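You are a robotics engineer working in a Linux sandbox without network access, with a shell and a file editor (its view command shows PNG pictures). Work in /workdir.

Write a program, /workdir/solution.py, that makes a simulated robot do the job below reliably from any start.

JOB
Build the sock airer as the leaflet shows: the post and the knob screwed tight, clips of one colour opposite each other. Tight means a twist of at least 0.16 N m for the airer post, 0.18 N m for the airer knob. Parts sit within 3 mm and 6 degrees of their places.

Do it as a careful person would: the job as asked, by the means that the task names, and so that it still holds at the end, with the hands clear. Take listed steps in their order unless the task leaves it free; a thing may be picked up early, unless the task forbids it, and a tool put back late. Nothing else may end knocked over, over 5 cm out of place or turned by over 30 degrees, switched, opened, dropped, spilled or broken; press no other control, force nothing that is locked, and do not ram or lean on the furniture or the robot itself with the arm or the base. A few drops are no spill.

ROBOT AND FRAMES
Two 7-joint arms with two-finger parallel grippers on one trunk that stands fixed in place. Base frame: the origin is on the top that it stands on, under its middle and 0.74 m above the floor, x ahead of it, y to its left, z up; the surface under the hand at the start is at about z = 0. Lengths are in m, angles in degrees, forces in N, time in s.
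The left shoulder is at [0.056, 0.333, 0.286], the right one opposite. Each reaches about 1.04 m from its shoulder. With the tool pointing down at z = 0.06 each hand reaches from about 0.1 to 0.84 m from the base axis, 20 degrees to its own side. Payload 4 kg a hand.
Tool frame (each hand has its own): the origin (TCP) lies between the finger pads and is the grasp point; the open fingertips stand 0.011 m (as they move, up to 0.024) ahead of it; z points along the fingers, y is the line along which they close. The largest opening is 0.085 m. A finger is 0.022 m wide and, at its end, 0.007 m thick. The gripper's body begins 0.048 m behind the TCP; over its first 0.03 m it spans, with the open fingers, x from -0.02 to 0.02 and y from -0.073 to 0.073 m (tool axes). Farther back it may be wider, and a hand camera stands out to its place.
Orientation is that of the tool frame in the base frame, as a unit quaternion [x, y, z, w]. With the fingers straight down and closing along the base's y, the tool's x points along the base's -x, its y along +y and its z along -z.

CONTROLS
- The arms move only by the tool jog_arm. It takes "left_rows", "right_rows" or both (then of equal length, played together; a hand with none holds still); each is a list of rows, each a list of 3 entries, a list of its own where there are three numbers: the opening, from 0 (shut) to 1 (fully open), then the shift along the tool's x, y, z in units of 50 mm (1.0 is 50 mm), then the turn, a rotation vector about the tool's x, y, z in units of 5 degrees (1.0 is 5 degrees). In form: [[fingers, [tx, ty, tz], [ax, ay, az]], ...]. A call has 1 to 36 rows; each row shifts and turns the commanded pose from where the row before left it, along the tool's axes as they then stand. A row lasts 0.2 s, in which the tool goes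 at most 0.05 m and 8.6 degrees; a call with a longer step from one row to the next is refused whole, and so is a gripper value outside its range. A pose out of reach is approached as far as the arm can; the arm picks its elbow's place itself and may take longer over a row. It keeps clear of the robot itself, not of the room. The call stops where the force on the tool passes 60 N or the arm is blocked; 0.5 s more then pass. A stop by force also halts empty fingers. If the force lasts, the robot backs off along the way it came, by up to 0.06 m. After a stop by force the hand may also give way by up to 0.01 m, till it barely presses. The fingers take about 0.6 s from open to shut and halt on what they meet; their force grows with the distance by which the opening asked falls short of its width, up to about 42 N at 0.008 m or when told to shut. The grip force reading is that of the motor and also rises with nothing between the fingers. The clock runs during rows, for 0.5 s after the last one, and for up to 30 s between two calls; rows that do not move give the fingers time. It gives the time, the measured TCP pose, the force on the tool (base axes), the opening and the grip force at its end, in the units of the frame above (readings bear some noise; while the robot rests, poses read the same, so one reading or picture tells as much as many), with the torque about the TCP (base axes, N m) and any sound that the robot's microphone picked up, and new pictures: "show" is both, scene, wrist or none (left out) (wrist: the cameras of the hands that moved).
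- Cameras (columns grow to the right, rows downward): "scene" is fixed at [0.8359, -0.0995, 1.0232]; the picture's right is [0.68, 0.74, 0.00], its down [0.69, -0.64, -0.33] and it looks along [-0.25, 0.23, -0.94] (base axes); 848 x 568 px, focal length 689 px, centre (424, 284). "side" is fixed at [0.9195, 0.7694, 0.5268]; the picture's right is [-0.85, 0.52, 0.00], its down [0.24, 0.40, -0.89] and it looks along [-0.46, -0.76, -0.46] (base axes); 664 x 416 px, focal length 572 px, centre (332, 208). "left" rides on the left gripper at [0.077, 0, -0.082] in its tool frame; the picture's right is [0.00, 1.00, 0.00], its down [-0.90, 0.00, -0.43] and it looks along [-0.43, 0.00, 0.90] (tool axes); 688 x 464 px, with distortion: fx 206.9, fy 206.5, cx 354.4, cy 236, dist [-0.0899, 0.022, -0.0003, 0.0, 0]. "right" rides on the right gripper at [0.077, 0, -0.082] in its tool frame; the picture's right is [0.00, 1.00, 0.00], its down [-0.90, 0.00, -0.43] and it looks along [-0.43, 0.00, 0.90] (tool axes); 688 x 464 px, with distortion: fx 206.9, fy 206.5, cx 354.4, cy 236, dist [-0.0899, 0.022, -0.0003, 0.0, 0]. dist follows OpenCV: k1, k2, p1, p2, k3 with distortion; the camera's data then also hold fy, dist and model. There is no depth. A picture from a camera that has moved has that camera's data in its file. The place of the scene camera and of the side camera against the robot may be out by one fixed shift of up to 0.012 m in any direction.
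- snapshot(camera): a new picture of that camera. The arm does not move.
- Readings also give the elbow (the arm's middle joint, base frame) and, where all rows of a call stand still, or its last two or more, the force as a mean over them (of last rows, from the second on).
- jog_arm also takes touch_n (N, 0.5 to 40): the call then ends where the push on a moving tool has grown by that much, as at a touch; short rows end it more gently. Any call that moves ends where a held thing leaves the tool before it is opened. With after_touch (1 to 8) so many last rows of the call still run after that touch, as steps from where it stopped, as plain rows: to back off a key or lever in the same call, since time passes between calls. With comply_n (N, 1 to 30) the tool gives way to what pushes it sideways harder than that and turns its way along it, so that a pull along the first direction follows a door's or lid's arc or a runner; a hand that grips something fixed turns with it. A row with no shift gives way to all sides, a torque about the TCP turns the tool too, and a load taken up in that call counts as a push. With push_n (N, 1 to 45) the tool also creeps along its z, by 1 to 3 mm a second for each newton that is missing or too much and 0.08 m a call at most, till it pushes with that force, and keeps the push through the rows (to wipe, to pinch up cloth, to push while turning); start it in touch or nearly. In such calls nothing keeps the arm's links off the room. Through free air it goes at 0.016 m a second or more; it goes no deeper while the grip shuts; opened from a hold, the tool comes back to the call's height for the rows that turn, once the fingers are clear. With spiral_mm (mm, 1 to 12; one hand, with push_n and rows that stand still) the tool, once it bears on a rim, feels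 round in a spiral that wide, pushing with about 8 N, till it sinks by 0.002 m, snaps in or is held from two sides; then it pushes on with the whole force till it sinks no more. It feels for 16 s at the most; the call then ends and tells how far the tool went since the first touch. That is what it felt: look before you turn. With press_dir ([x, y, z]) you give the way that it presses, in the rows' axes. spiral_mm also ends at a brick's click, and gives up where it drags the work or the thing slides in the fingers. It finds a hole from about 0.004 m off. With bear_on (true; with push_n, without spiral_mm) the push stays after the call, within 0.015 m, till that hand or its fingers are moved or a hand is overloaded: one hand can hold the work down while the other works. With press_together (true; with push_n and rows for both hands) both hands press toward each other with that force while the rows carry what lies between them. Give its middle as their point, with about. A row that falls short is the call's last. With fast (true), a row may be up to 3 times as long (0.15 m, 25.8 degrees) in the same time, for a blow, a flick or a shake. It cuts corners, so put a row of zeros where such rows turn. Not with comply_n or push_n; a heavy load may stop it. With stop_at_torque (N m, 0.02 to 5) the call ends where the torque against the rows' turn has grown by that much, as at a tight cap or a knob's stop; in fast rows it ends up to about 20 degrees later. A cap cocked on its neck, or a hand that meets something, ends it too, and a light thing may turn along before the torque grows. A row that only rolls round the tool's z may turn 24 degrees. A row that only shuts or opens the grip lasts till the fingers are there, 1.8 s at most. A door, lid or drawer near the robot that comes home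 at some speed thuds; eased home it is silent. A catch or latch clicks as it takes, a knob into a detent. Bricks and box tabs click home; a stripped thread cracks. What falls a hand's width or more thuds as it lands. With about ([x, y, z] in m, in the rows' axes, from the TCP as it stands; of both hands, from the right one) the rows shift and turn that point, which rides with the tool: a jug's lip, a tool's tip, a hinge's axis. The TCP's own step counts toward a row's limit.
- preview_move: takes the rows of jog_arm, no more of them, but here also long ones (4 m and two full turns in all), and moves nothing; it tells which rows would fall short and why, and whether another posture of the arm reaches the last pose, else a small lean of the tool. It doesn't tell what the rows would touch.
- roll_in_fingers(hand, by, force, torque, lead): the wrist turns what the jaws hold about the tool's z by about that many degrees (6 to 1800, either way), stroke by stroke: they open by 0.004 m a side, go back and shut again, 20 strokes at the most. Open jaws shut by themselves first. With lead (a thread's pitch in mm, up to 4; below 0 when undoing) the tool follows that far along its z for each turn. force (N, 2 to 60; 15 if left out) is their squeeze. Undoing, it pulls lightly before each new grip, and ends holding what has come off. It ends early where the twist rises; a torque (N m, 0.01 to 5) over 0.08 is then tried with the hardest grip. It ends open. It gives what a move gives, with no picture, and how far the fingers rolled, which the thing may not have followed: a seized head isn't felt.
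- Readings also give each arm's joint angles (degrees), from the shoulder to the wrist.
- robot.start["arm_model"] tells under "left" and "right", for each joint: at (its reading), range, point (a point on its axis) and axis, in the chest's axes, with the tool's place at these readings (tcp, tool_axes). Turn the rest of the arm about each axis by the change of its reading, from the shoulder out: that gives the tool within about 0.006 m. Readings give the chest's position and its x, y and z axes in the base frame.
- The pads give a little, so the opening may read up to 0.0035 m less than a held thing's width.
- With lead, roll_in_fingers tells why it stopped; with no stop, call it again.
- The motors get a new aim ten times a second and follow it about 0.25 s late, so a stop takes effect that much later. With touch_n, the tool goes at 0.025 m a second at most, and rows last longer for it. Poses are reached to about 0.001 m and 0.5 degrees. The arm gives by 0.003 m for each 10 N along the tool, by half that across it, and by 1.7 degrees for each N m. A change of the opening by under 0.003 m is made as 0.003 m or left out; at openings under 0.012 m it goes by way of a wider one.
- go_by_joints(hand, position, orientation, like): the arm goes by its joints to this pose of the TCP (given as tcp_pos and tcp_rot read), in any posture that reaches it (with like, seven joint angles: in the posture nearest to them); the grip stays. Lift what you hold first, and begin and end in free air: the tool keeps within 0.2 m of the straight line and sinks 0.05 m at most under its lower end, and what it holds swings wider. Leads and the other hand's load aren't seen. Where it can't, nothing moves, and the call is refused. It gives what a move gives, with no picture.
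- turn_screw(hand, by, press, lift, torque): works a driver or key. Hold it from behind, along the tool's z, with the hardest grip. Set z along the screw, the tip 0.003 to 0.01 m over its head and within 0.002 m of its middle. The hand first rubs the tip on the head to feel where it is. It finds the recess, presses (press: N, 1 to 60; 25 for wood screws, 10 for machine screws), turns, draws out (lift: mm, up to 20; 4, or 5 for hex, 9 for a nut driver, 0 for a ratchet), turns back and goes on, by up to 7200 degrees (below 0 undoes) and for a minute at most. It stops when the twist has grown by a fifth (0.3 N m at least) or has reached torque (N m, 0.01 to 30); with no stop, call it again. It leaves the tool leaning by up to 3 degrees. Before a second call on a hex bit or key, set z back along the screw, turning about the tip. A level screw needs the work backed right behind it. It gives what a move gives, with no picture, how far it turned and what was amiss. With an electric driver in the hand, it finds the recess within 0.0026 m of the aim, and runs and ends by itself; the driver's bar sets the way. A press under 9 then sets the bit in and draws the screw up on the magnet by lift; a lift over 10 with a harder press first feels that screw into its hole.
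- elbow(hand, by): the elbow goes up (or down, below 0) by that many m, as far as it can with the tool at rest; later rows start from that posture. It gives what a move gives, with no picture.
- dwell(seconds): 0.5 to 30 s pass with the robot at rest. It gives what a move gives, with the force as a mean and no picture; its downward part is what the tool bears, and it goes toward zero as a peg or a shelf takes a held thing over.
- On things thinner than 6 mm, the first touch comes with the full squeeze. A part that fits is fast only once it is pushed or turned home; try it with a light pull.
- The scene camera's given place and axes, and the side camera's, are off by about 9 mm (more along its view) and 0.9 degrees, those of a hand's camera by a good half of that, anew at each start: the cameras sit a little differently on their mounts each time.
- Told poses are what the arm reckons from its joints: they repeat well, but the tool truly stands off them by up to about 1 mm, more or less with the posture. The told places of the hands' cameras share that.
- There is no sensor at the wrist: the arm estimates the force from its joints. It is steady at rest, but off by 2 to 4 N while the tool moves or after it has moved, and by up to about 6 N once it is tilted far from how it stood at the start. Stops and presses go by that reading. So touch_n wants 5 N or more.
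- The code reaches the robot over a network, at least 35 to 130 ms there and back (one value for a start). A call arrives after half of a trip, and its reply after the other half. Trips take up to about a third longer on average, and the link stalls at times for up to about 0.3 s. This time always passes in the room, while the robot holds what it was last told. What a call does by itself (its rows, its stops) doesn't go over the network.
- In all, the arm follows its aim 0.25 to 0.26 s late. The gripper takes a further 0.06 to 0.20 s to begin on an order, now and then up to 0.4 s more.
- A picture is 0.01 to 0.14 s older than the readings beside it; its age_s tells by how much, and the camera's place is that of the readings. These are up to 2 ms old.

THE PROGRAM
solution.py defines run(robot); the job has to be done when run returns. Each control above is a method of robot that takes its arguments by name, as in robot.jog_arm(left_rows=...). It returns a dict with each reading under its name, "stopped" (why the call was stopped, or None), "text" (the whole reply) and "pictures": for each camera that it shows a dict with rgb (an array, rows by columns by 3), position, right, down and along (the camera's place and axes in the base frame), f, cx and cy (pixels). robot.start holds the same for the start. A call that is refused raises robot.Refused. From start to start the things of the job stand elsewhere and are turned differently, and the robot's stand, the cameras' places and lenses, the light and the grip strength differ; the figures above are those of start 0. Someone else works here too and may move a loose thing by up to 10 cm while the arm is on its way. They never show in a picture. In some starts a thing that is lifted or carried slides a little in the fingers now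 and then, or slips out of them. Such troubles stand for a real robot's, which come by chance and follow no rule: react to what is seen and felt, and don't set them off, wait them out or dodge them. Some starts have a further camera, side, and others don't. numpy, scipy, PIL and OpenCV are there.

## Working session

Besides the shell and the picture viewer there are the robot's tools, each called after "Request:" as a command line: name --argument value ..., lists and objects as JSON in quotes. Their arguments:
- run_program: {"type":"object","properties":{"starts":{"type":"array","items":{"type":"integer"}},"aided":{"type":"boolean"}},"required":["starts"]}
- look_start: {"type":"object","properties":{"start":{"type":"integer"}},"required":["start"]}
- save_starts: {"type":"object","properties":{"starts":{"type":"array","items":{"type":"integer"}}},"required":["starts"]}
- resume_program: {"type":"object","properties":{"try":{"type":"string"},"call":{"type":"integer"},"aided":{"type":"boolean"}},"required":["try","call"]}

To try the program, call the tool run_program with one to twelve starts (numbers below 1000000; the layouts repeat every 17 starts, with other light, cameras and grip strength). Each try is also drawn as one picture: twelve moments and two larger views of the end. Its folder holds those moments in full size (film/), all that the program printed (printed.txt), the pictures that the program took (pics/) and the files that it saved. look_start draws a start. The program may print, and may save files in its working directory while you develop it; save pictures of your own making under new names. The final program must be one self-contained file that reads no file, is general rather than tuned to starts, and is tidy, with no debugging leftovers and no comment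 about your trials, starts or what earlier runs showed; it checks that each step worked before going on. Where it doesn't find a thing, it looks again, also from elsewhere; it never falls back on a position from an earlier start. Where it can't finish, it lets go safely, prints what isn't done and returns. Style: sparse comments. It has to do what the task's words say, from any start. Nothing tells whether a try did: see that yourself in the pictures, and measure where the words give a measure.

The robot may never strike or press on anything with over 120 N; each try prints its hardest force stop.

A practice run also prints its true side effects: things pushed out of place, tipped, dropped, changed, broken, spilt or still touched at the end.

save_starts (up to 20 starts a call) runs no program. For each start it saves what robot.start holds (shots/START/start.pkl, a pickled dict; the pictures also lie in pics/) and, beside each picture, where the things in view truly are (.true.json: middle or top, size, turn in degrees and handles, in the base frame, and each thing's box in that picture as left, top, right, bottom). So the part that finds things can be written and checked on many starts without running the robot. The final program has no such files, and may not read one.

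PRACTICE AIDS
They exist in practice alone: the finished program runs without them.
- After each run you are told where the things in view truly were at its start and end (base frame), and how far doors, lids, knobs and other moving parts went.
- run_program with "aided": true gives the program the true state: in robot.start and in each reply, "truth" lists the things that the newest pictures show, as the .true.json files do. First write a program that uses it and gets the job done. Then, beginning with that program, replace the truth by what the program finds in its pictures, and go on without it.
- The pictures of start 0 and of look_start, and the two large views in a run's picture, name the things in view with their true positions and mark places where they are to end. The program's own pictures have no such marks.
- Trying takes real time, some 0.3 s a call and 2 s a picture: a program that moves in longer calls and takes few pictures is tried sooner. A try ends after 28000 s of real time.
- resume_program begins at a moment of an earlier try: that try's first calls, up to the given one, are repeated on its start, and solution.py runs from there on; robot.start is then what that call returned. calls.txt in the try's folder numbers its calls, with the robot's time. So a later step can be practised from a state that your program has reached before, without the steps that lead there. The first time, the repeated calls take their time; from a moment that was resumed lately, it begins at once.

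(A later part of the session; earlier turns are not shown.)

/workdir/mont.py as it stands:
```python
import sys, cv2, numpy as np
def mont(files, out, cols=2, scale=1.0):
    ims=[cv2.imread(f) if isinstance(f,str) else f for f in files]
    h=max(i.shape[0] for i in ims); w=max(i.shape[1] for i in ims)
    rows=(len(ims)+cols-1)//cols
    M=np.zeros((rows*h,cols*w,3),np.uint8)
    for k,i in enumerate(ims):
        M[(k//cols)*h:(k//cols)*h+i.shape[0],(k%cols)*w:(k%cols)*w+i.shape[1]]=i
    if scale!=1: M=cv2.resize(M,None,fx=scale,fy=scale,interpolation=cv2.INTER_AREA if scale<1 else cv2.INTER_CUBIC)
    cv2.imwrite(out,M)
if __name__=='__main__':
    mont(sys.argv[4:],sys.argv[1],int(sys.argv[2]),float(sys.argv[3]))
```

View /workdir/view/a.png

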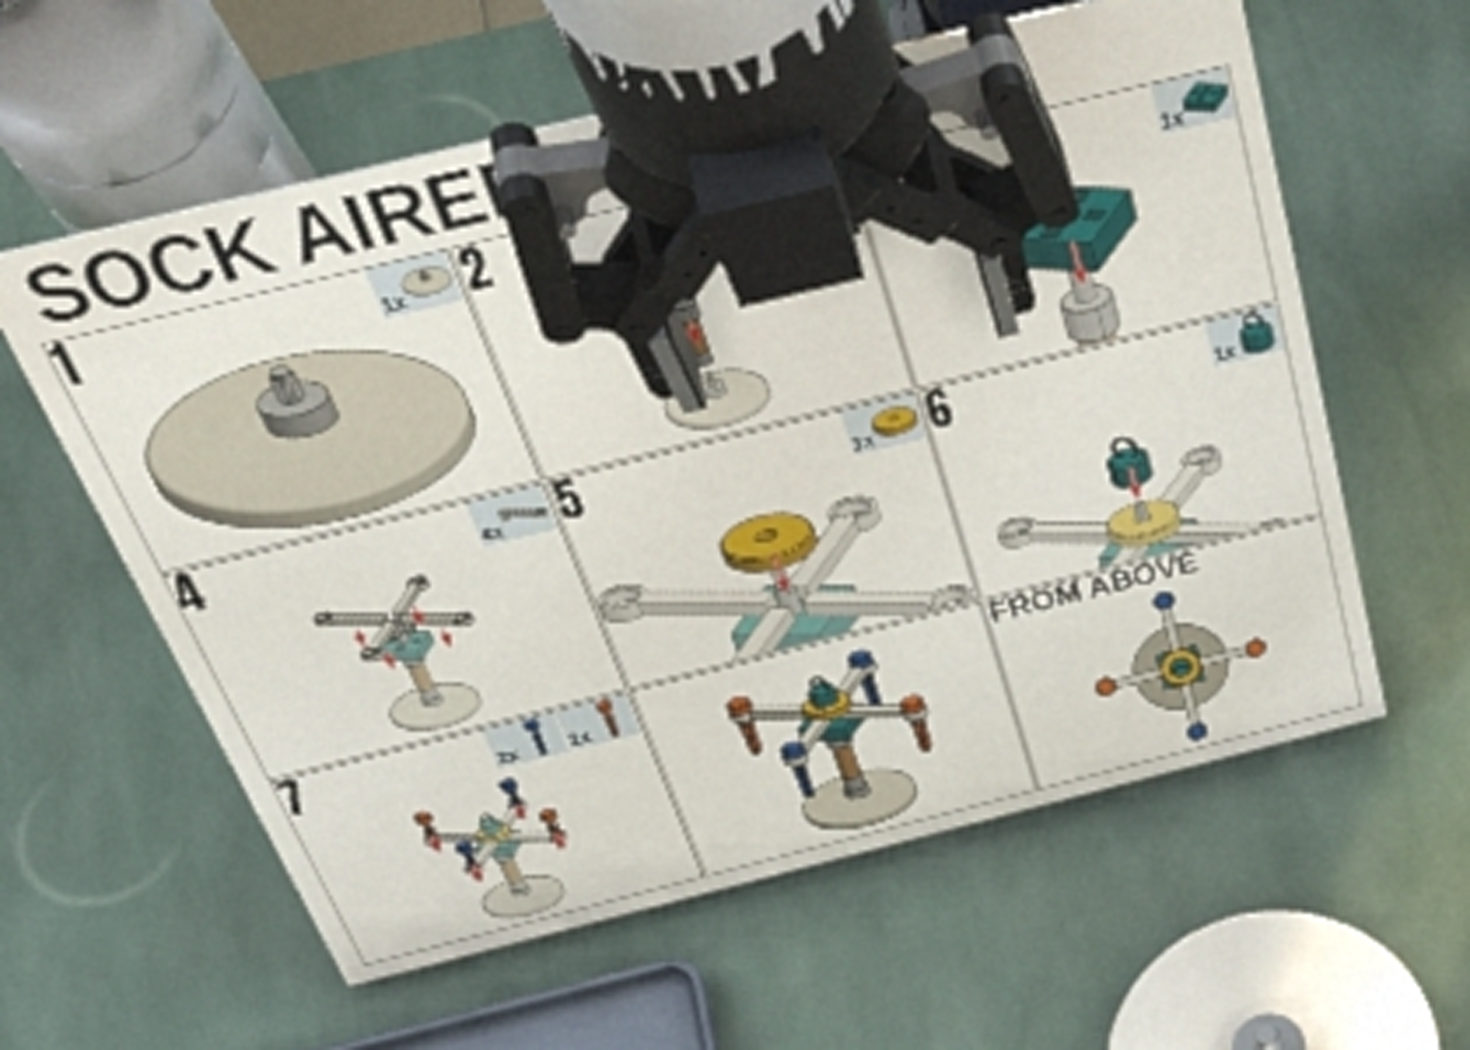

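View /workdir/view/b.png

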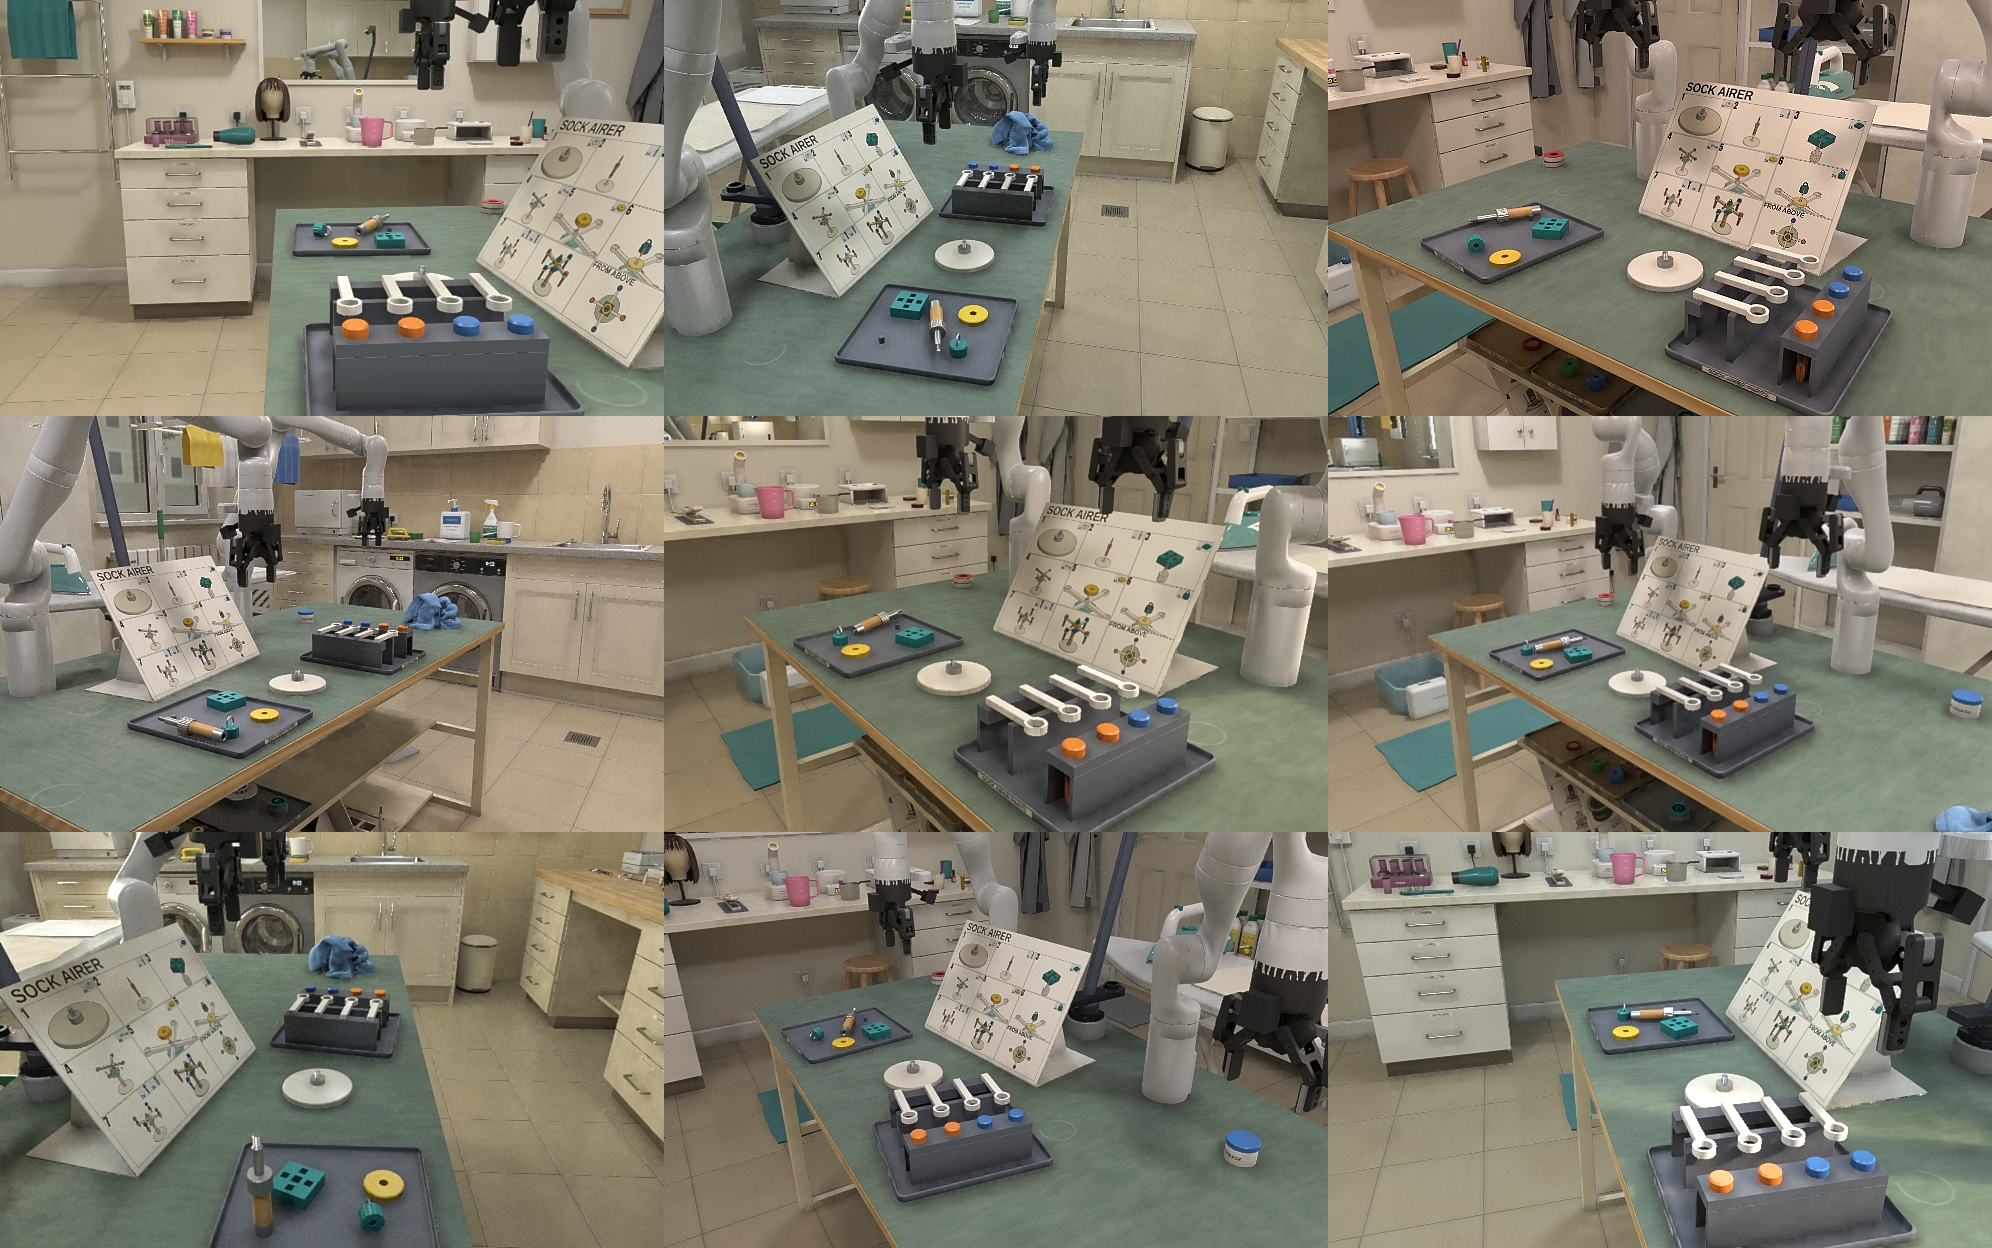

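```bash
cd /workdir
cat > devlib.py <<'E'
import numpy as np, pickle, cv2
from scipy.spatial.transform import Rotation as Rot
A=np.array
def unit(v): v=A(v,float); return v/np.linalg.norm(v)
def Rz(d): return Rot.from_euler('z',d,degrees=True).as_matrix()
def Ry(d): return Rot.from_euler('y',d,degrees=True).as_matrix()
def Rx(d): return Rot.from_euler('x',d,degrees=True).as_matrix()
DOWN=np.diag([-1.,1,-1])
def down(yaw=0,pitch=0): return Rz(yaw)@DOWN@Ry(pitch)
class Dev:
    def __init__(s,robot):
        s.r=robot; s.last=robot.start; s.open={h:min(1,robot.start[h+'_width']/0.085) for h in('left','right')}; s.n=0; s.log=[]
        s.truth=robot.start.get('truth')
    def pose(s,h): return A(s.last[h+'_tcp_pos']),Rot.from_quat(s.last[h+'_tcp_rot']).as_matrix()
    def rows(s,h,p,R,grip=None,step=0.045,ang=8,start=None):
        p0,R0=start or s.pose(h)
        if grip is not None: s.open[h]=grip
        rv=Rot.from_matrix(R0.T@R).as_rotvec()
        n=int(max(1,np.ceil(np.linalg.norm(A(p)-p0)/step),np.ceil(np.degrees(np.linalg.norm(rv))/ang)))
        out=[];Rc=R0
        for i in range(n):
            out.append([s.open[h],(Rc.T@(A(p)-p0)/n/0.05).tolist(),(np.degrees(rv)/n/5).tolist()])
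            Rc=Rc@Rot.from_rotvec(rv/n).as_matrix()
        return out
    def jog(s,h,rows,**k):
        for i in range(0,len(rows),36):
            s.last=s.r.jog_arm(**{h+'_rows':rows[i:i+36]},**k)
            if s.last['stopped']: print('STOP',s.last['stopped']); break
        return s.last
    def go(s,h,p,R=None,grip=None,step=0.045,ang=8,**k):
        if R is None: R=s.pose(h)[1]
        r=s.jog(h,s.rows(h,p,R,grip,step,ang),**k)
        q,Q=s.pose(h)
        print(f"go {h} t={r['time']:.1f} p={np.round(q,4)} err={np.round((q-A(p))*1000,1)} {np.degrees(np.linalg.norm(Rot.from_matrix(Q.T@R).as_rotvec())):.2f} F={r[h+'_force']} T={r[h+'_torque']} w={r[h+'_width']} g={r[h+'_grip_force']}")
        return r
    def grip(s,h,g):
        s.open[h]=g
        r=s.jog(h,[[g,[0,0,0],[0,0,0]]]*2)
        print('grip',h,g,r[h+'_width'],r[h+'_grip_force'],r[h+'_force']); return r
    def snap(s,cam,name=None):
        r=s.r.snapshot(camera=cam); s.last=r
        pickle.dump(r,open(f'snap_{name or s.n}.pkl','wb')); s.n+=1
        return r['pictures'][cam]
    def find(s,name): return [t for t in s.truth if t['name']==name]
    def look(s,h,target,dist,yaw,pitch,name=None):
        R=down(yaw,pitch)
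        cam=A(target)-R@A([-0.43,0,0.9])*dist
        s.go(h,cam-R@A([0.077,0,-0.082]),R)
        return s.snap(h,name)
E
cat > solution.py <<'E'
import sys; sys.path.insert(0,'/workdir')
from devlib import *
def run(robot):
    d=Dev(robot)
    print([t['name'] for t in d.truth])
    foot=A(d.find('airer foot')[0]['centre']); post=A(d.find('airer post')[0]['centre']); hub=A(d.find('airer hub')[0]['centre']); knob=A(d.find('airer knob')[0]['centre'])
    disc=A(d.find('lock disc')[0]['centre'])
    def over(h,t,z,yaw=0,dx=0.03,name=None):
        R=down(yaw); d.go(h,A([t[0],t[1],z])+R@A([-dx,0,0]),R); d.snap(h,name)
    over('right',hub,0.15,0,0.0)
    over('right',hub,0.06,0,0.05,'hub')
    over('right',post,0.07,0,0.05,'post')
    over('right',knob,0.075,0,0.05,'knob')
    over('right',disc,0.06,0,0.05,'disc')
    over('right',foot,0.12,0,0.05)
    over('right',foot,0.07,0,0.05,'foot')
    over('right',foot,0.25,0,0.05)
    d.look('right',[0.223,-0.042,0.15],0.26,0,45,'leaf')
    print(d.last['text'])
    d.go('right',[0.5,-0.2,0.25],down())
    over('left',[0.52,0.27],0.13,0,0.05,'arms')
    over('left',[0.52,0.37],0.13,0,0.05,'clips')
    d.go('left',[0.68,0.3,0.2],down())
    d.look('left',[0.6,0.31,0.05],0.2,0,50,'armside')
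E
```

```text
(no output)
```

Request:
run_program --starts '[0]' --aided true

```text
start 0: the program crashed; ended at 2 s after 2 calls; force stops 0; side effects: none; picture: runs/002_start0/film.png
truly, at the start (base frame, m): airer foot middle [0.487, 0.071, 0.021], turned 154.0 degrees; airer hub middle [0.474, -0.193, 0.014], turned -112.0 degrees; airer arm middle [0.599, 0.263, 0.07], turned 86.0 degrees; orange sock clip middle [0.607, 0.364, 0.047], turned 86.0 degrees; airer arm middle [0.543, 0.267, 0.07], turned 86.0 degrees; blue sock clip middle [0.495, 0.372, 0.047], turned 86.0 degrees; airer arm middle [0.487, 0.271, 0.07], turned 86.0 degrees; orange sock clip middle [0.551, 0.368, 0.047], turned 86.0 degrees; airer arm middle [0.432, 0.275, 0.07], turned 86.0 degrees; blue sock clip middle [0.439, 0.376, 0.047], turned 86.0 degrees; lock disc middle [0.584, -0.175, 0.009], turned 90.0 degrees; airer post middle [0.521, -0.313, 0.019], turned 11.0 degrees; airer knob middle [0.584, -0.275, 0.023], turned 90.0 degrees; airer arm tray middle [0.518, 0.31, 0.037], turned 86.0 degrees; airer post tray middle [0.524, -0.225, 0.009], turned 90.0 degrees; sock airer leaflet middle [0.223, -0.042, 0.133], turned 94.0 degrees
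truly, at the end (base frame, m): airer foot middle [0.487, 0.071, 0.021], turned 154.0 degrees; airer hub middle [0.474, -0.193, 0.014], turned -112.0 degrees; airer arm middle [0.599, 0.263, 0.07], turned 86.0 degrees; orange sock clip middle [0.607, 0.364, 0.047], turned 86.0 degrees; airer arm middle [0.543, 0.267, 0.07], turned 86.0 degrees; blue sock clip middle [0.495, 0.372, 0.047], turned 86.0 degrees; airer arm middle [0.487, 0.271, 0.07], turned 86.0 degrees; orange sock clip middle [0.551, 0.368, 0.047], turned 86.0 degrees; airer arm middle [0.432, 0.275, 0.07], turned 86.0 degrees; blue sock clip middle [0.439, 0.376, 0.047], turned 86.0 degrees; lock disc middle [0.584, -0.175, 0.009], turned 90.0 degrees; airer post middle [0.521, -0.313, 0.019], turned 11.0 degrees; airer knob middle [0.584, -0.275, 0.023], turned 90.0 degrees; airer post tray middle [0.524, -0.225, 0.009], turned 90.0 degrees; airer arm tray middle [0.518, 0.31, 0.037], turned 86.0 degrees; sock airer leaflet middle [0.223, -0.042, 0.133], turned 94.0 degrees
['airer foot', 'airer hub', 'airer arm', 'orange sock clip', 'airer arm', 'blue sock clip', 'airer arm', 'orange sock clip', 'airer arm', 'blue sock clip', 'lock disc', 'airer post', 'airer knob', 'airer arm tray', 'airer post tray', 'sock airer leaflet']
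go right t=1.5 p=[ 0.4735 -0.1938  0.1498] err=[-0.5 -0.8 -0.2] 0.16 F=[-0.4, 0.3, -1.2] T=[-0.14, -0.01, -0.02] w=0.0851 g=0.1
Traceback (most recent call last):
  File "solution.py", line 11, in run
    over('right',hub,0.06,0,0.05,'hub')
    ~~~~^^^^^^^^^^^^^^^^^^^^^^^^^^^^^^^
  File "solution.py", line 9, in over
    R=down(yaw); d.go(h,A([t[0],t[1],z])+R@A([-dx,0,0]),R); d.snap(h,name)
                 ~~~~^^^^^^^^^^^^^^^^^^^^^^^^^^^^^^^^^^^^^
  File "/workdir/devlib.py", line 32, in go
    r=s.jog(h,s.rows(h,p,R,grip,step,ang),**k)
              ~~~~~~^^^^^^^^^^^^^^^^^^^^^
  File "/workdir/devlib.py", line 16, in rows
    p0,R0=start or s.pose(h)
                   ~~~~~~^^^
  File "/workdir/devlib.py", line 14, in pose
    def pose(s,h): return A(s.last[h+'_tcp_pos']),Rot.from_quat(s.last[h+'_tcp_rot']).as_matrix()
                            ~~~~~~^^^^^^^^^^^^^^
KeyError: 'right_tcp_pos'
```

```bash
cd /workdir
sed -i "s/r=s.r.snapshot(camera=cam); s.last=r/r=s.r.snapshot(camera=cam); r={**s.last,**r}/" devlib.py; ls runs/002_start0 runs/002_start0/*; cat runs/002_start0/calls.txt
```

```text
runs/002_start0/calls.txt
runs/002_start0/film.png
runs/002_start0/printed.txt
runs/002_start0/snap_0.pkl
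runs/002_start0/solution.py

runs/002_start0:
calls.txt
film
film.png
pics
printed.txt
snap_0.pkl
solution.py

runs/002_start0/film:
00_0s.png
01_0s.png
02_0s.png
03_0s.png
04_0s.png
05_0s.png
06_2s.png
07_2s.png
08_2s.png
09_2s.png
10_2s.png
11_2s.png

runs/002_start0/pics:
000_left.json
000_left.png
000_right.json
000_right.png
000_scene.json
000_scene.png
000_side.json
000_side.png
002_right.json
002_right.png
1 1.5 s jog_arm
2 1.6 s snapshot
```

Request:
run_program --starts '[0]' --aided true

```text
start 0: the program ran to its end; ended at 22 s after 26 calls; force stops 0; side effects: none; picture: runs/003_start0/film.png
truly, at the start (base frame, m): airer foot middle [0.487, 0.071, 0.021], turned 154.0 degrees; airer hub middle [0.474, -0.193, 0.014], turned -112.0 degrees; airer arm middle [0.599, 0.263, 0.07], turned 86.0 degrees; orange sock clip middle [0.607, 0.364, 0.047], turned 86.0 degrees; airer arm middle [0.543, 0.267, 0.07], turned 86.0 degrees; blue sock clip middle [0.495, 0.372, 0.047], turned 86.0 degrees; airer arm middle [0.487, 0.271, 0.07], turned 86.0 degrees; orange sock clip middle [0.551, 0.368, 0.047], turned 86.0 degrees; airer arm middle [0.432, 0.275, 0.07], turned 86.0 degrees; blue sock clip middle [0.439, 0.376, 0.047], turned 86.0 degrees; lock disc middle [0.584, -0.175, 0.009], turned 90.0 degrees; airer post middle [0.521, -0.313, 0.019], turned 11.0 degrees; airer knob middle [0.584, -0.275, 0.023], turned 90.0 degrees; airer arm tray middle [0.518, 0.31, 0.037], turned 86.0 degrees; airer post tray middle [0.524, -0.225, 0.009], turned 90.0 degrees; sock airer leaflet middle [0.223, -0.042, 0.133], turned 94.0 degrees
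truly, at the end (base frame, m): airer foot middle [0.487, 0.071, 0.021], turned 154.0 degrees; airer hub middle [0.474, -0.193, 0.014], turned -112.0 degrees; airer arm middle [0.599, 0.263, 0.07], turned 86.0 degrees; orange sock clip middle [0.607, 0.364, 0.047], turned 86.0 degrees; airer arm middle [0.543, 0.267, 0.07], turned 86.0 degrees; blue sock clip middle [0.495, 0.372, 0.047], turned 86.0 degrees; airer arm middle [0.487, 0.271, 0.07], turned 86.0 degrees; orange sock clip middle [0.551, 0.368, 0.047], turned 86.0 degrees; airer arm middle [0.432, 0.275, 0.07], turned 86.0 degrees; blue sock clip middle [0.439, 0.376, 0.047], turned 86.0 degrees; lock disc middle [0.584, -0.175, 0.009], turned 90.0 degrees; airer post middle [0.521, -0.313, 0.019], turned 11.0 degrees; airer knob middle [0.584, -0.275, 0.023], turned 90.0 degrees; airer arm tray middle [0.518, 0.31, 0.037], turned 86.0 degrees; airer post tray middle [0.524, -0.225, 0.009], turned 90.0 degrees; sock airer leaflet middle [0.223, -0.042, 0.133], turned 94.0 degrees
t']
go right t=1.4 p=[ 0.4736 -0.1933  0.15  ] err=[-0.4 -0.3  0. ] 0.16 F=[-0.5, 0.2, -0.6] T=[-0.14, -0.02, 0.01] w=0.0851 g=0.1
go right t=2.8 p=[ 0.5241 -0.193   0.0595] err=[ 0.1  0.  -0.5] 0.11 F=[-0.9, -0.5, 0.1] T=[0.13, -0.11, 0.0] w=0.0851 g=0.1
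go right t=4.0 p=[ 0.5712 -0.3133  0.0709] err=[ 0.2 -0.3  0.9] 0.26 F=[-0.8, 0.5, 0.5] T=[-0.09, 0.0, 0.03] w=0.0851 g=0.0
go right t=5.1 p=[ 0.6339 -0.2741  0.0738] err=[-0.1  0.9 -1.2] 0.49 F=[-0.8, -0.6, 0.3] T=[0.07, -0.1, -0.04] w=0.0851 g=0.0
go right t=6.4 p=[ 0.6344 -0.1754  0.0607] err=[ 0.4 -0.4  0.7] 0.34 F=[-1.1, -1.5, 0.5] T=[0.22, -0.24, -0.03] w=0.0851 g=0.0
go right t=8.4 p=[0.5372 0.0706 0.12  ] err=[ 0.2 -0.4  0. ] 0.34 F=[-0.6, 0.0, -0.6] T=[-0.05, -0.05, -0.11] w=0.0851 g=0.1
go right t=9.5 p=[0.5368 0.0718 0.0698] err=[-0.2  0.8 -0.2] 0.47 F=[-0.8, -0.8, 1.4] T=[0.2, -0.14, -0.1] w=0.0851 g=0.0
go right t=11.2 p=[0.5368 0.0707 0.2505] err=[-0.2 -0.3  0.5] 0.32 F=[0.0, -0.2, 0.5] T=[0.02, -0.03, 0.02] w=0.0851 g=0.1
go right t=13.2 p=[ 0.305  -0.0416  0.2824] err=[-0.9  0.4  0.3] 0.68 F=[1.6, -1.8, -0.5] T=[0.14, 0.22, -0.14] w=0.0851 g=0.0
time: 13.2
left_tcp_pos: [0.4294, 0.3328, 0.2525]
left_tcp_rot: [0.0, 1.0, 0.0, 0.001]
left_force: [-0.1, 0.0, -0.1]
left_torque: [0.01, 0.01, 0.01]
left_width: 0.0851
left_grip_force: 0.0
left_joint angles: [-53.3, 33.7, -81.6, 102.3, 34.7, 75.1, 143.3]
left_elbow: [0.188, 0.5188, 0.639]
right_tcp_pos: [0.305, -0.0416, 0.2824]
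right_tcp_rot: [0.002, 0.925, 0.004, -0.379]
right_force: [1.6, -1.8, -0.5]
right_torque: [0.14, 0.22, -0.14]
right_width: 0.0851
right_grip_force: 0.0
right_joint angles: [12.4, 42.2, -36.7, 74.4, -8.6, 101.3, 132.2]
right_elbow: [0.334, -0.276, 0.5999]
right joints allow a turn about the tool's z of: [340.0, -100.0]
chest position: [-0.0001, -0.0, 0.2858]
chest axes: [[1.0, 0.0, 0.0], [0.0, 1.0, 0.0], [0.0, 0.0, 1.0]]
go right t=15.8 p=[ 0.5002 -0.1979  0.2488] err=[ 0.2  2.1 -1.2] 0.67 F=[-0.8, -1.0, 0.8] T=[0.09, -0.14, -0.15] w=0.0851 g=0.1
go left t=17.5 p=[0.5703 0.2697 0.1298] err=[ 0.3 -0.3 -0.2] 0.00 F=[0.1, 0.0, 3.1] T=[0.13, 0.24, -0.04] w=0.0851 g=0.0
go left t=18.8 p=[0.5696 0.3702 0.1297] err=[-0.4  0.2 -0.3] 0.26 F=[-1.6, -1.3, 1.9] T=[0.18, -0.28, 0.15] w=0.0851 g=0.2
go left t=20.2 p=[0.6807 0.2998 0.1989] err=[ 0.7 -0.2 -1.1] 0.32 F=[1.0, -2.6, -0.6] T=[0.46, 0.29, 0.09] w=0.0851 g=0.0
go left t=22.2 p=[0.6757 0.3029 0.1716] err=[ 6.4 -7.1 51.7] 32.28 F=[2.2, -1.8, 1.0] T=[0.39, 0.37, 0.04] w=0.0851 g=0.1
```

```bash
cd /workdir; ls runs/003_start0/pics/*.png; P=runs/003_start0/pics; python3 - <<'E'
import cv2,glob
from mont import mont
P='runs/003_start0/pics/'
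f=sorted(glob.glob(P+'0*_right.png'))[1:]
ims=[cv2.resize(cv2.imread(x)[40:340,180:530],None,fx=2,fy=2,interpolation=cv2.INTER_CUBIC) for x in f[1:7]]
mont(ims,'view/a.png',3)
cv2.imwrite('view/b.png',cv2.resize(cv2.imread(f[-1])[50:380,130:580],None,fx=3,fy=3,interpolation=cv2.INTER_CUBIC))
E
```

```text
runs/003_start0/pics/000_left.png
runs/003_start0/pics/000_right.png
runs/003_start0/pics/000_scene.png
runs/003_start0/pics/000_side.png
runs/003_start0/pics/002_right.png
runs/003_start0/pics/004_right.png
runs/003_start0/pics/006_right.png
runs/003_start0/pics/009_right.png
runs/003_start0/pics/011_right.png
runs/003_start0/pics/013_right.png
runs/003_start0/pics/015_right.png
runs/003_start0/pics/018_right.png
runs/003_start0/pics/020_right.png
runs/003_start0/pics/024_left.png
runs/003_start0/pics/026_left.png
runs/003_start0/pics/029_left.png
```

View /workdir/view/a.png

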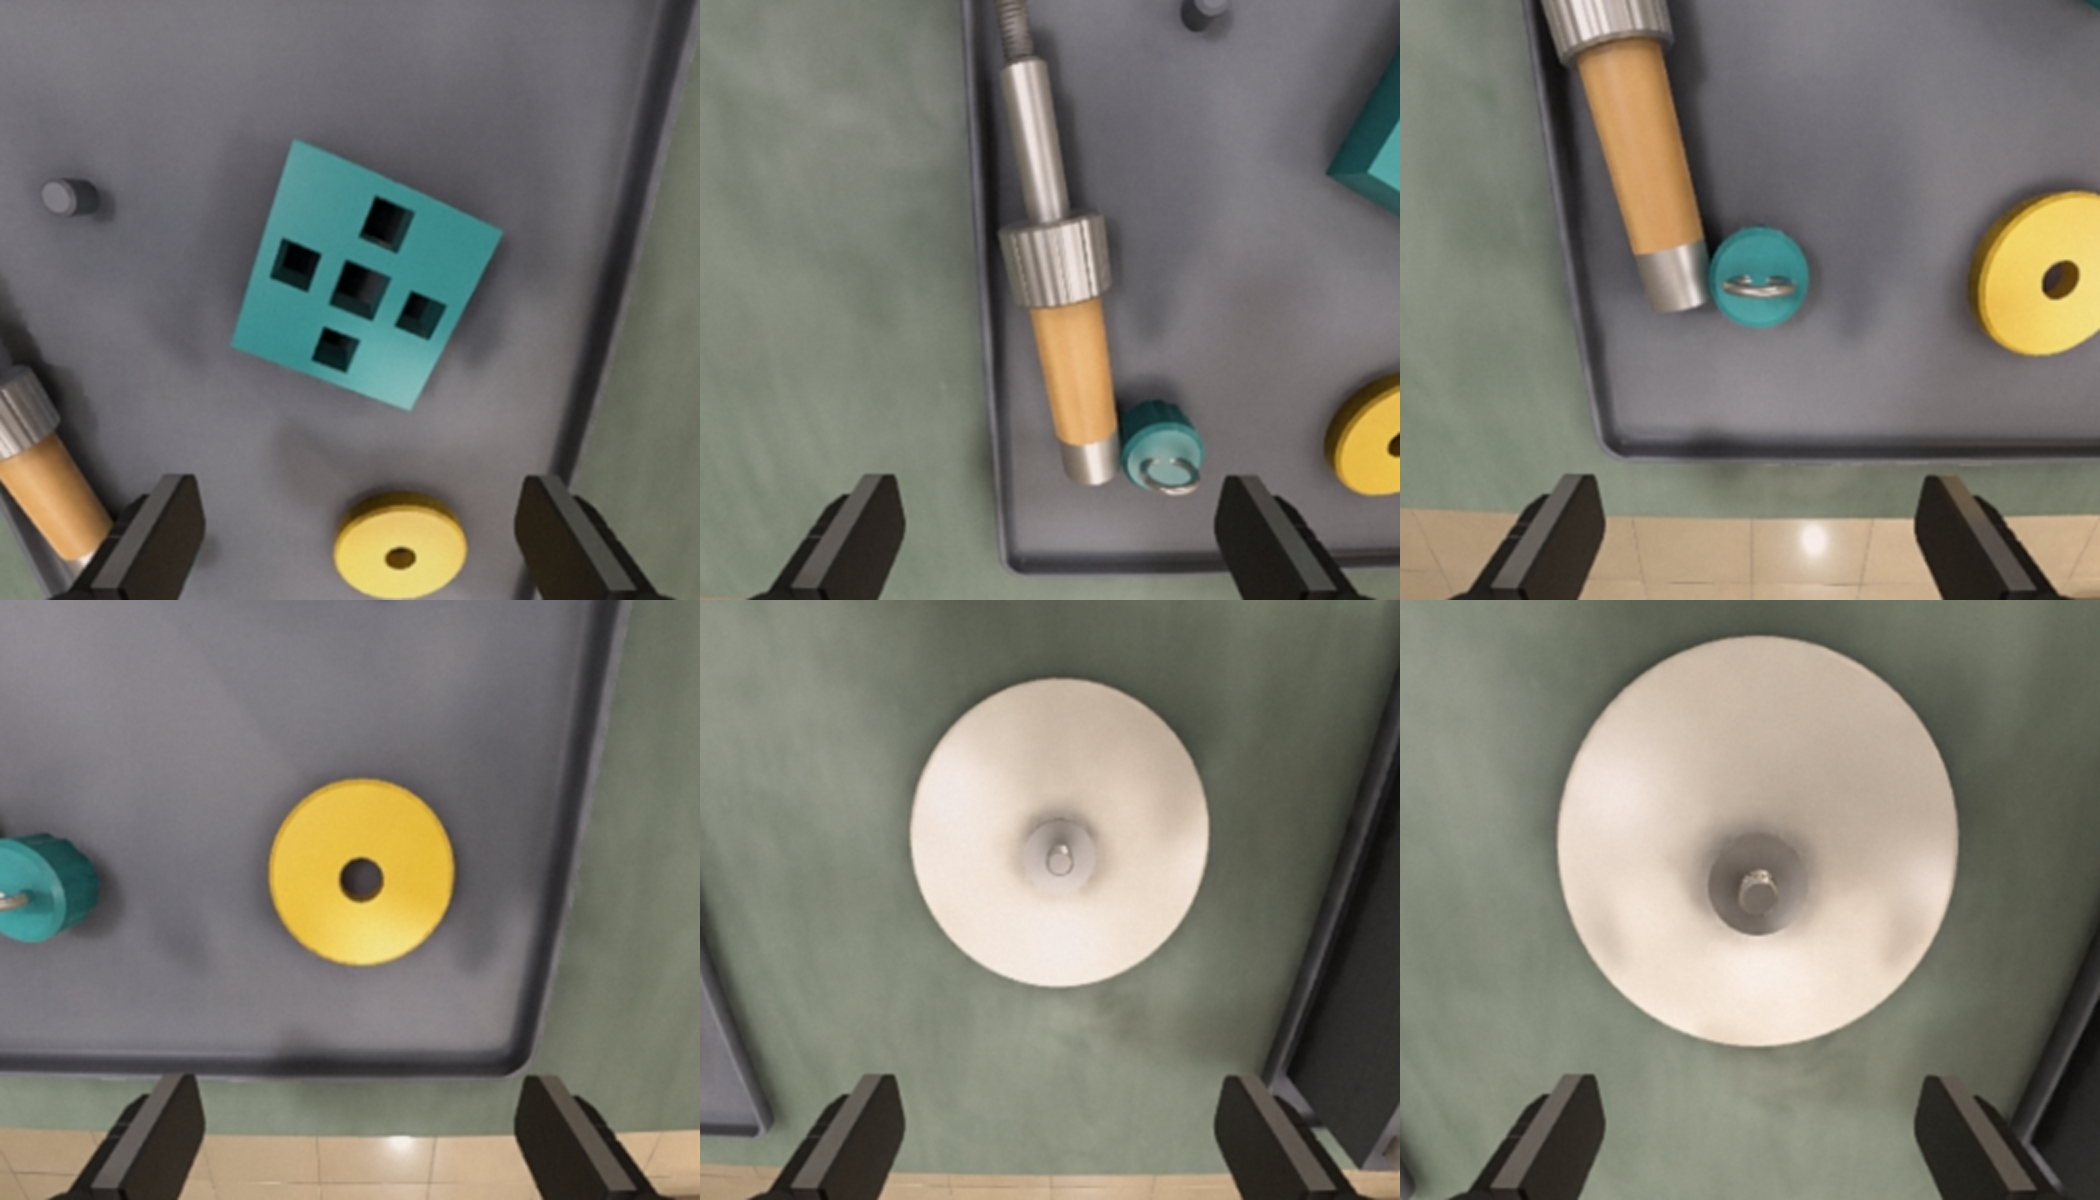

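View /workdir/view/b.png

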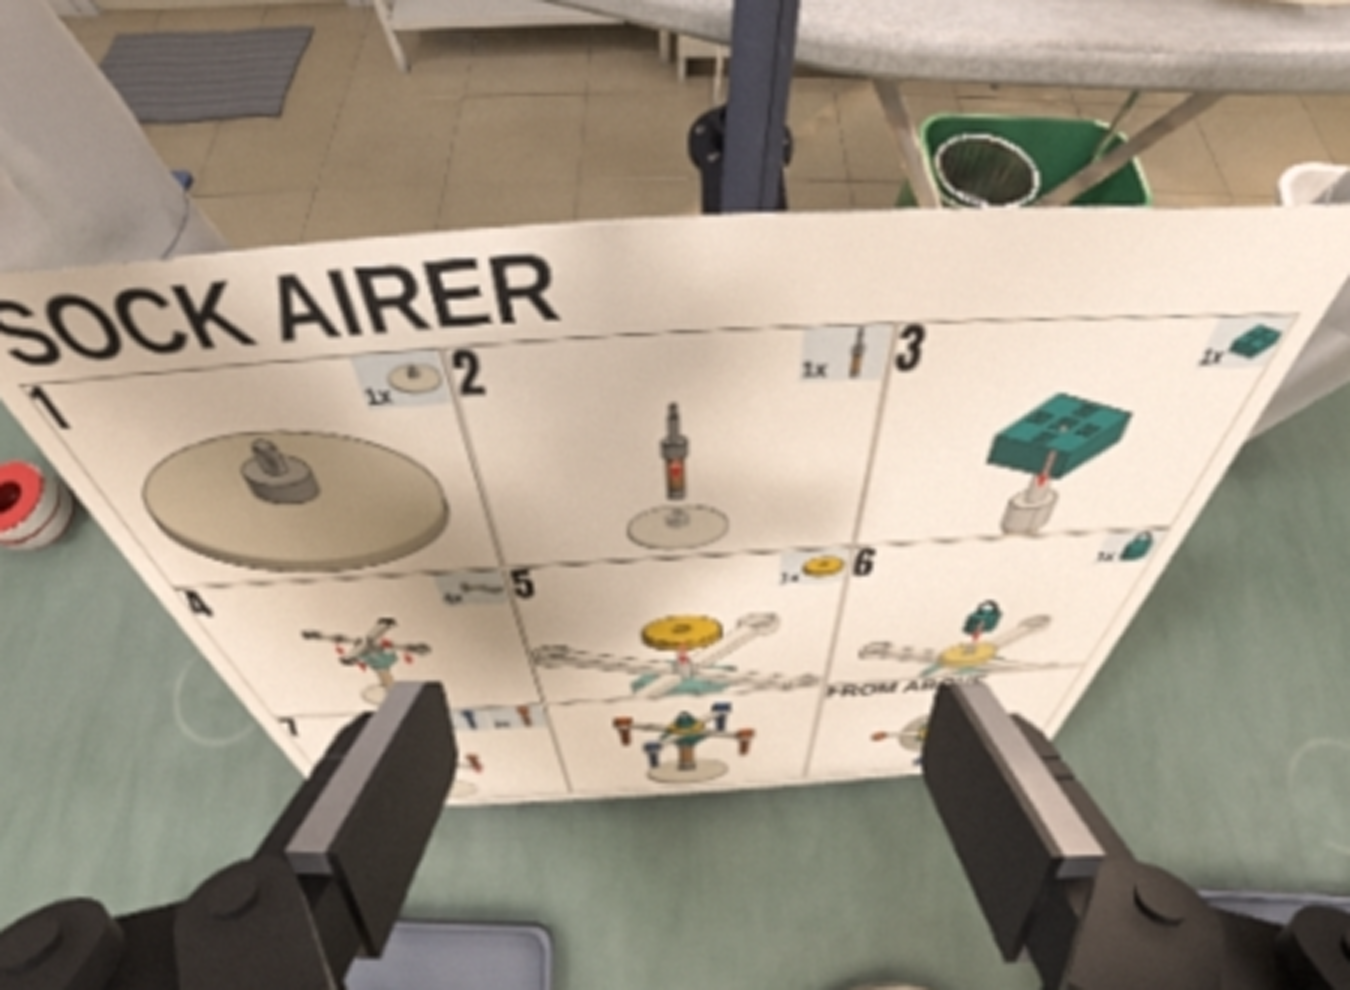

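```bash
cd /workdir; python3 - <<'E'
import cv2,glob
from mont import mont
P='runs/003_start0/pics/'
f=sorted(glob.glob(P+'0*_left.png'))[1:]
ims=[cv2.resize(cv2.imread(x)[20:340,150:560],None,fx=1.6,fy=1.6,interpolation=cv2.INTER_CUBIC) for x in f]
mont(ims,'view/a.png',3)
E
```

```text
(no output)
```

View /workdir/view/a.png

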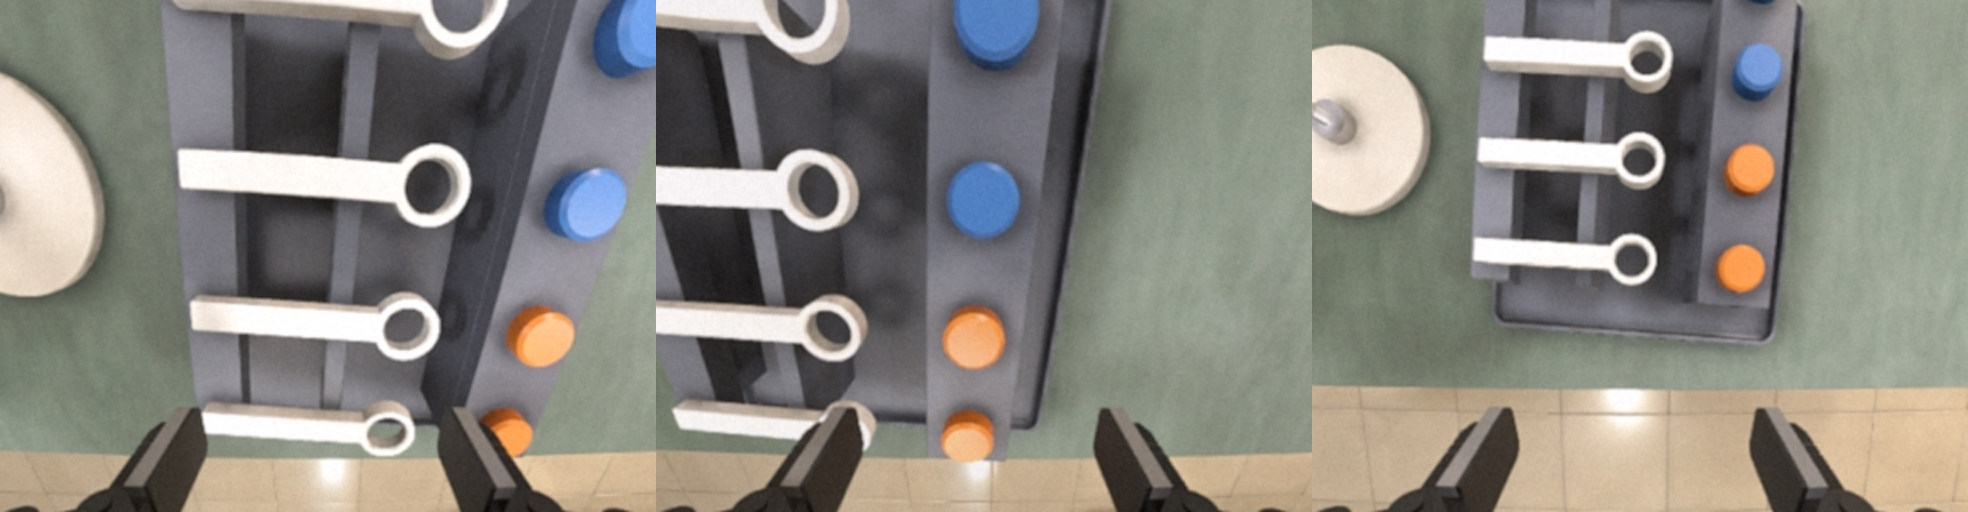

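View /workdir/runs/003_start0/film.png

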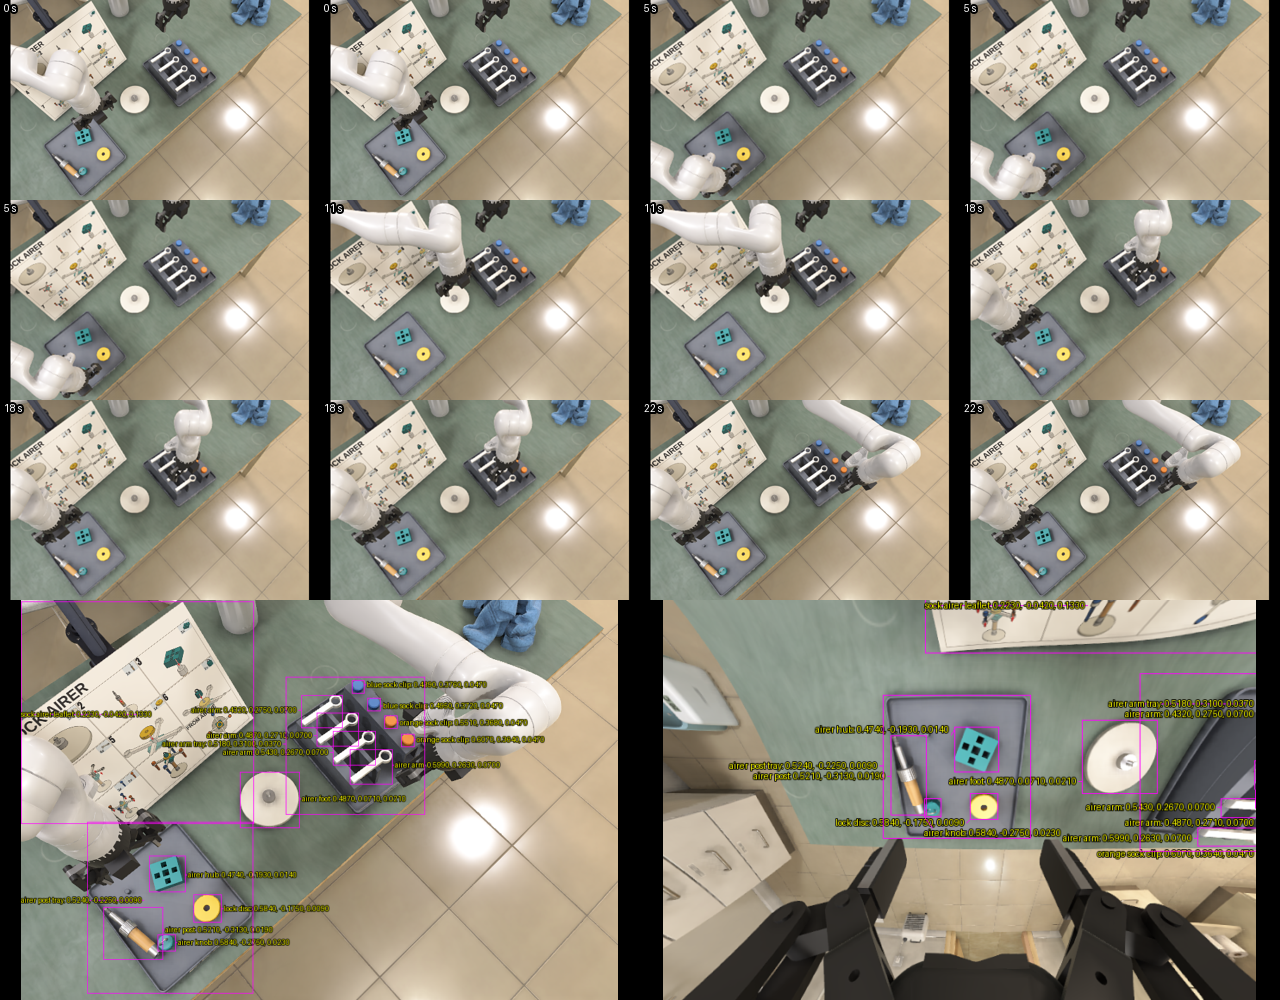

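```bash
cd /workdir; cat > solution.py <<'E'
import sys; sys.path.insert(0,'/workdir')
from devlib import *
def run(robot):
    d=Dev(robot)
    foot=A(d.find('airer foot')[0]['centre']); post=A(d.find('airer post')[0]['centre']); hub=A(d.find('airer hub')[0]['centre'])
    def over(h,t,z,yaw=0,dx=0.03,name=None):
        R=down(yaw); d.go(h,A([t[0],t[1],z])+R@A([-dx,0,0]),R); d.jog(h,[[d.open[h],[0,0,0],[0,0,0]]]); d.snap(h,name); print(d.last[h+'_joint angles'],[l for l in d.last['text'].split('\n') if 'allow' in l])
    d.go('left',[0.45,0.42,0.25],down())
    k=0
    for yaw,z,dx in [(0,0.2,0.0),(0,0.08,0.0),(0,0.08,0.06),(60,0.08,0.03),(120,0.1,0.0),(60,0.16,0.05),(-60,0.08,0.03),(-120,0.1,0.03)]:
        over('right',foot,z,yaw,dx,f'calR{k}'); k+=1
    d.go('right',[0.5,-0.2,0.2],down())
    k=0
    for yaw,z,dx in [(0,0.2,0.0),(0,0.08,0.0),(0,0.08,0.06),(60,0.08,0.03),(120,0.1,0.0),(60,0.16,0.05),(-60,0.08,0.03),(-120,0.1,0.03)]:
        if k==0: d.go('left',[0.45,0.2,0.25],down())
        over('left',foot,z+0.02,yaw,dx,f'calL{k}'); k+=1
    d.go('left',[0.5,0.1,0.2],down(-90))
    # arm
    R=down(-94)
    d.go('left',[0.543,0.267,0.14],R,grip=0.4)
    d.snap('left','armpre')
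    d.go('left',[0.543,0.267,0.092],R)
    d.grip('left',0)
    d.snap('left','armheld')
    d.go('left',[0.543,0.267,0.2],R)
    d.go('left',[0.543,0.1,0.2],down(0))
    d.snap('left','armup')
    Rr=Rz(90)@DOWN@Ry(-65)
    d.go('right',[0.543,-0.1,0.2],Rr)
    d.go('right',[0.543,0.03,0.14],Rr)
    d.snap('right','armside')
    d.go('left',[0.543,0.1,0.2],down(-90))
    d.snap('right','armend')
    d.go('left',[0.543,0.267,0.2],R)
    d.snap('left','rack')
    d.go('left',[0.543,0.267,0.12],R)
    d.go('left',[0.543,0.267,0.092],R,touch_n=8)
    d.grip('left',0.4)
    d.go('left',[0.543,0.267,0.15],R)
    R=down(-4)
    d.go('left',[0.551,0.368,0.15],R,grip=0.55)
    d.go('left',[0.551,0.368,0.097],R)
    d.grip('left',0)
    d.go('left',[0.551,0.368,0.22],R)
    d.snap('left','clipup')
    d.go('left',[0.543,0.1,0.23],down(0))
    d.snap('right','clipside')
    d.go('left',[0.543,0.1,0.23],down(-90))
    d.snap('right','clipside2')
E
```

```text
(no output)
```

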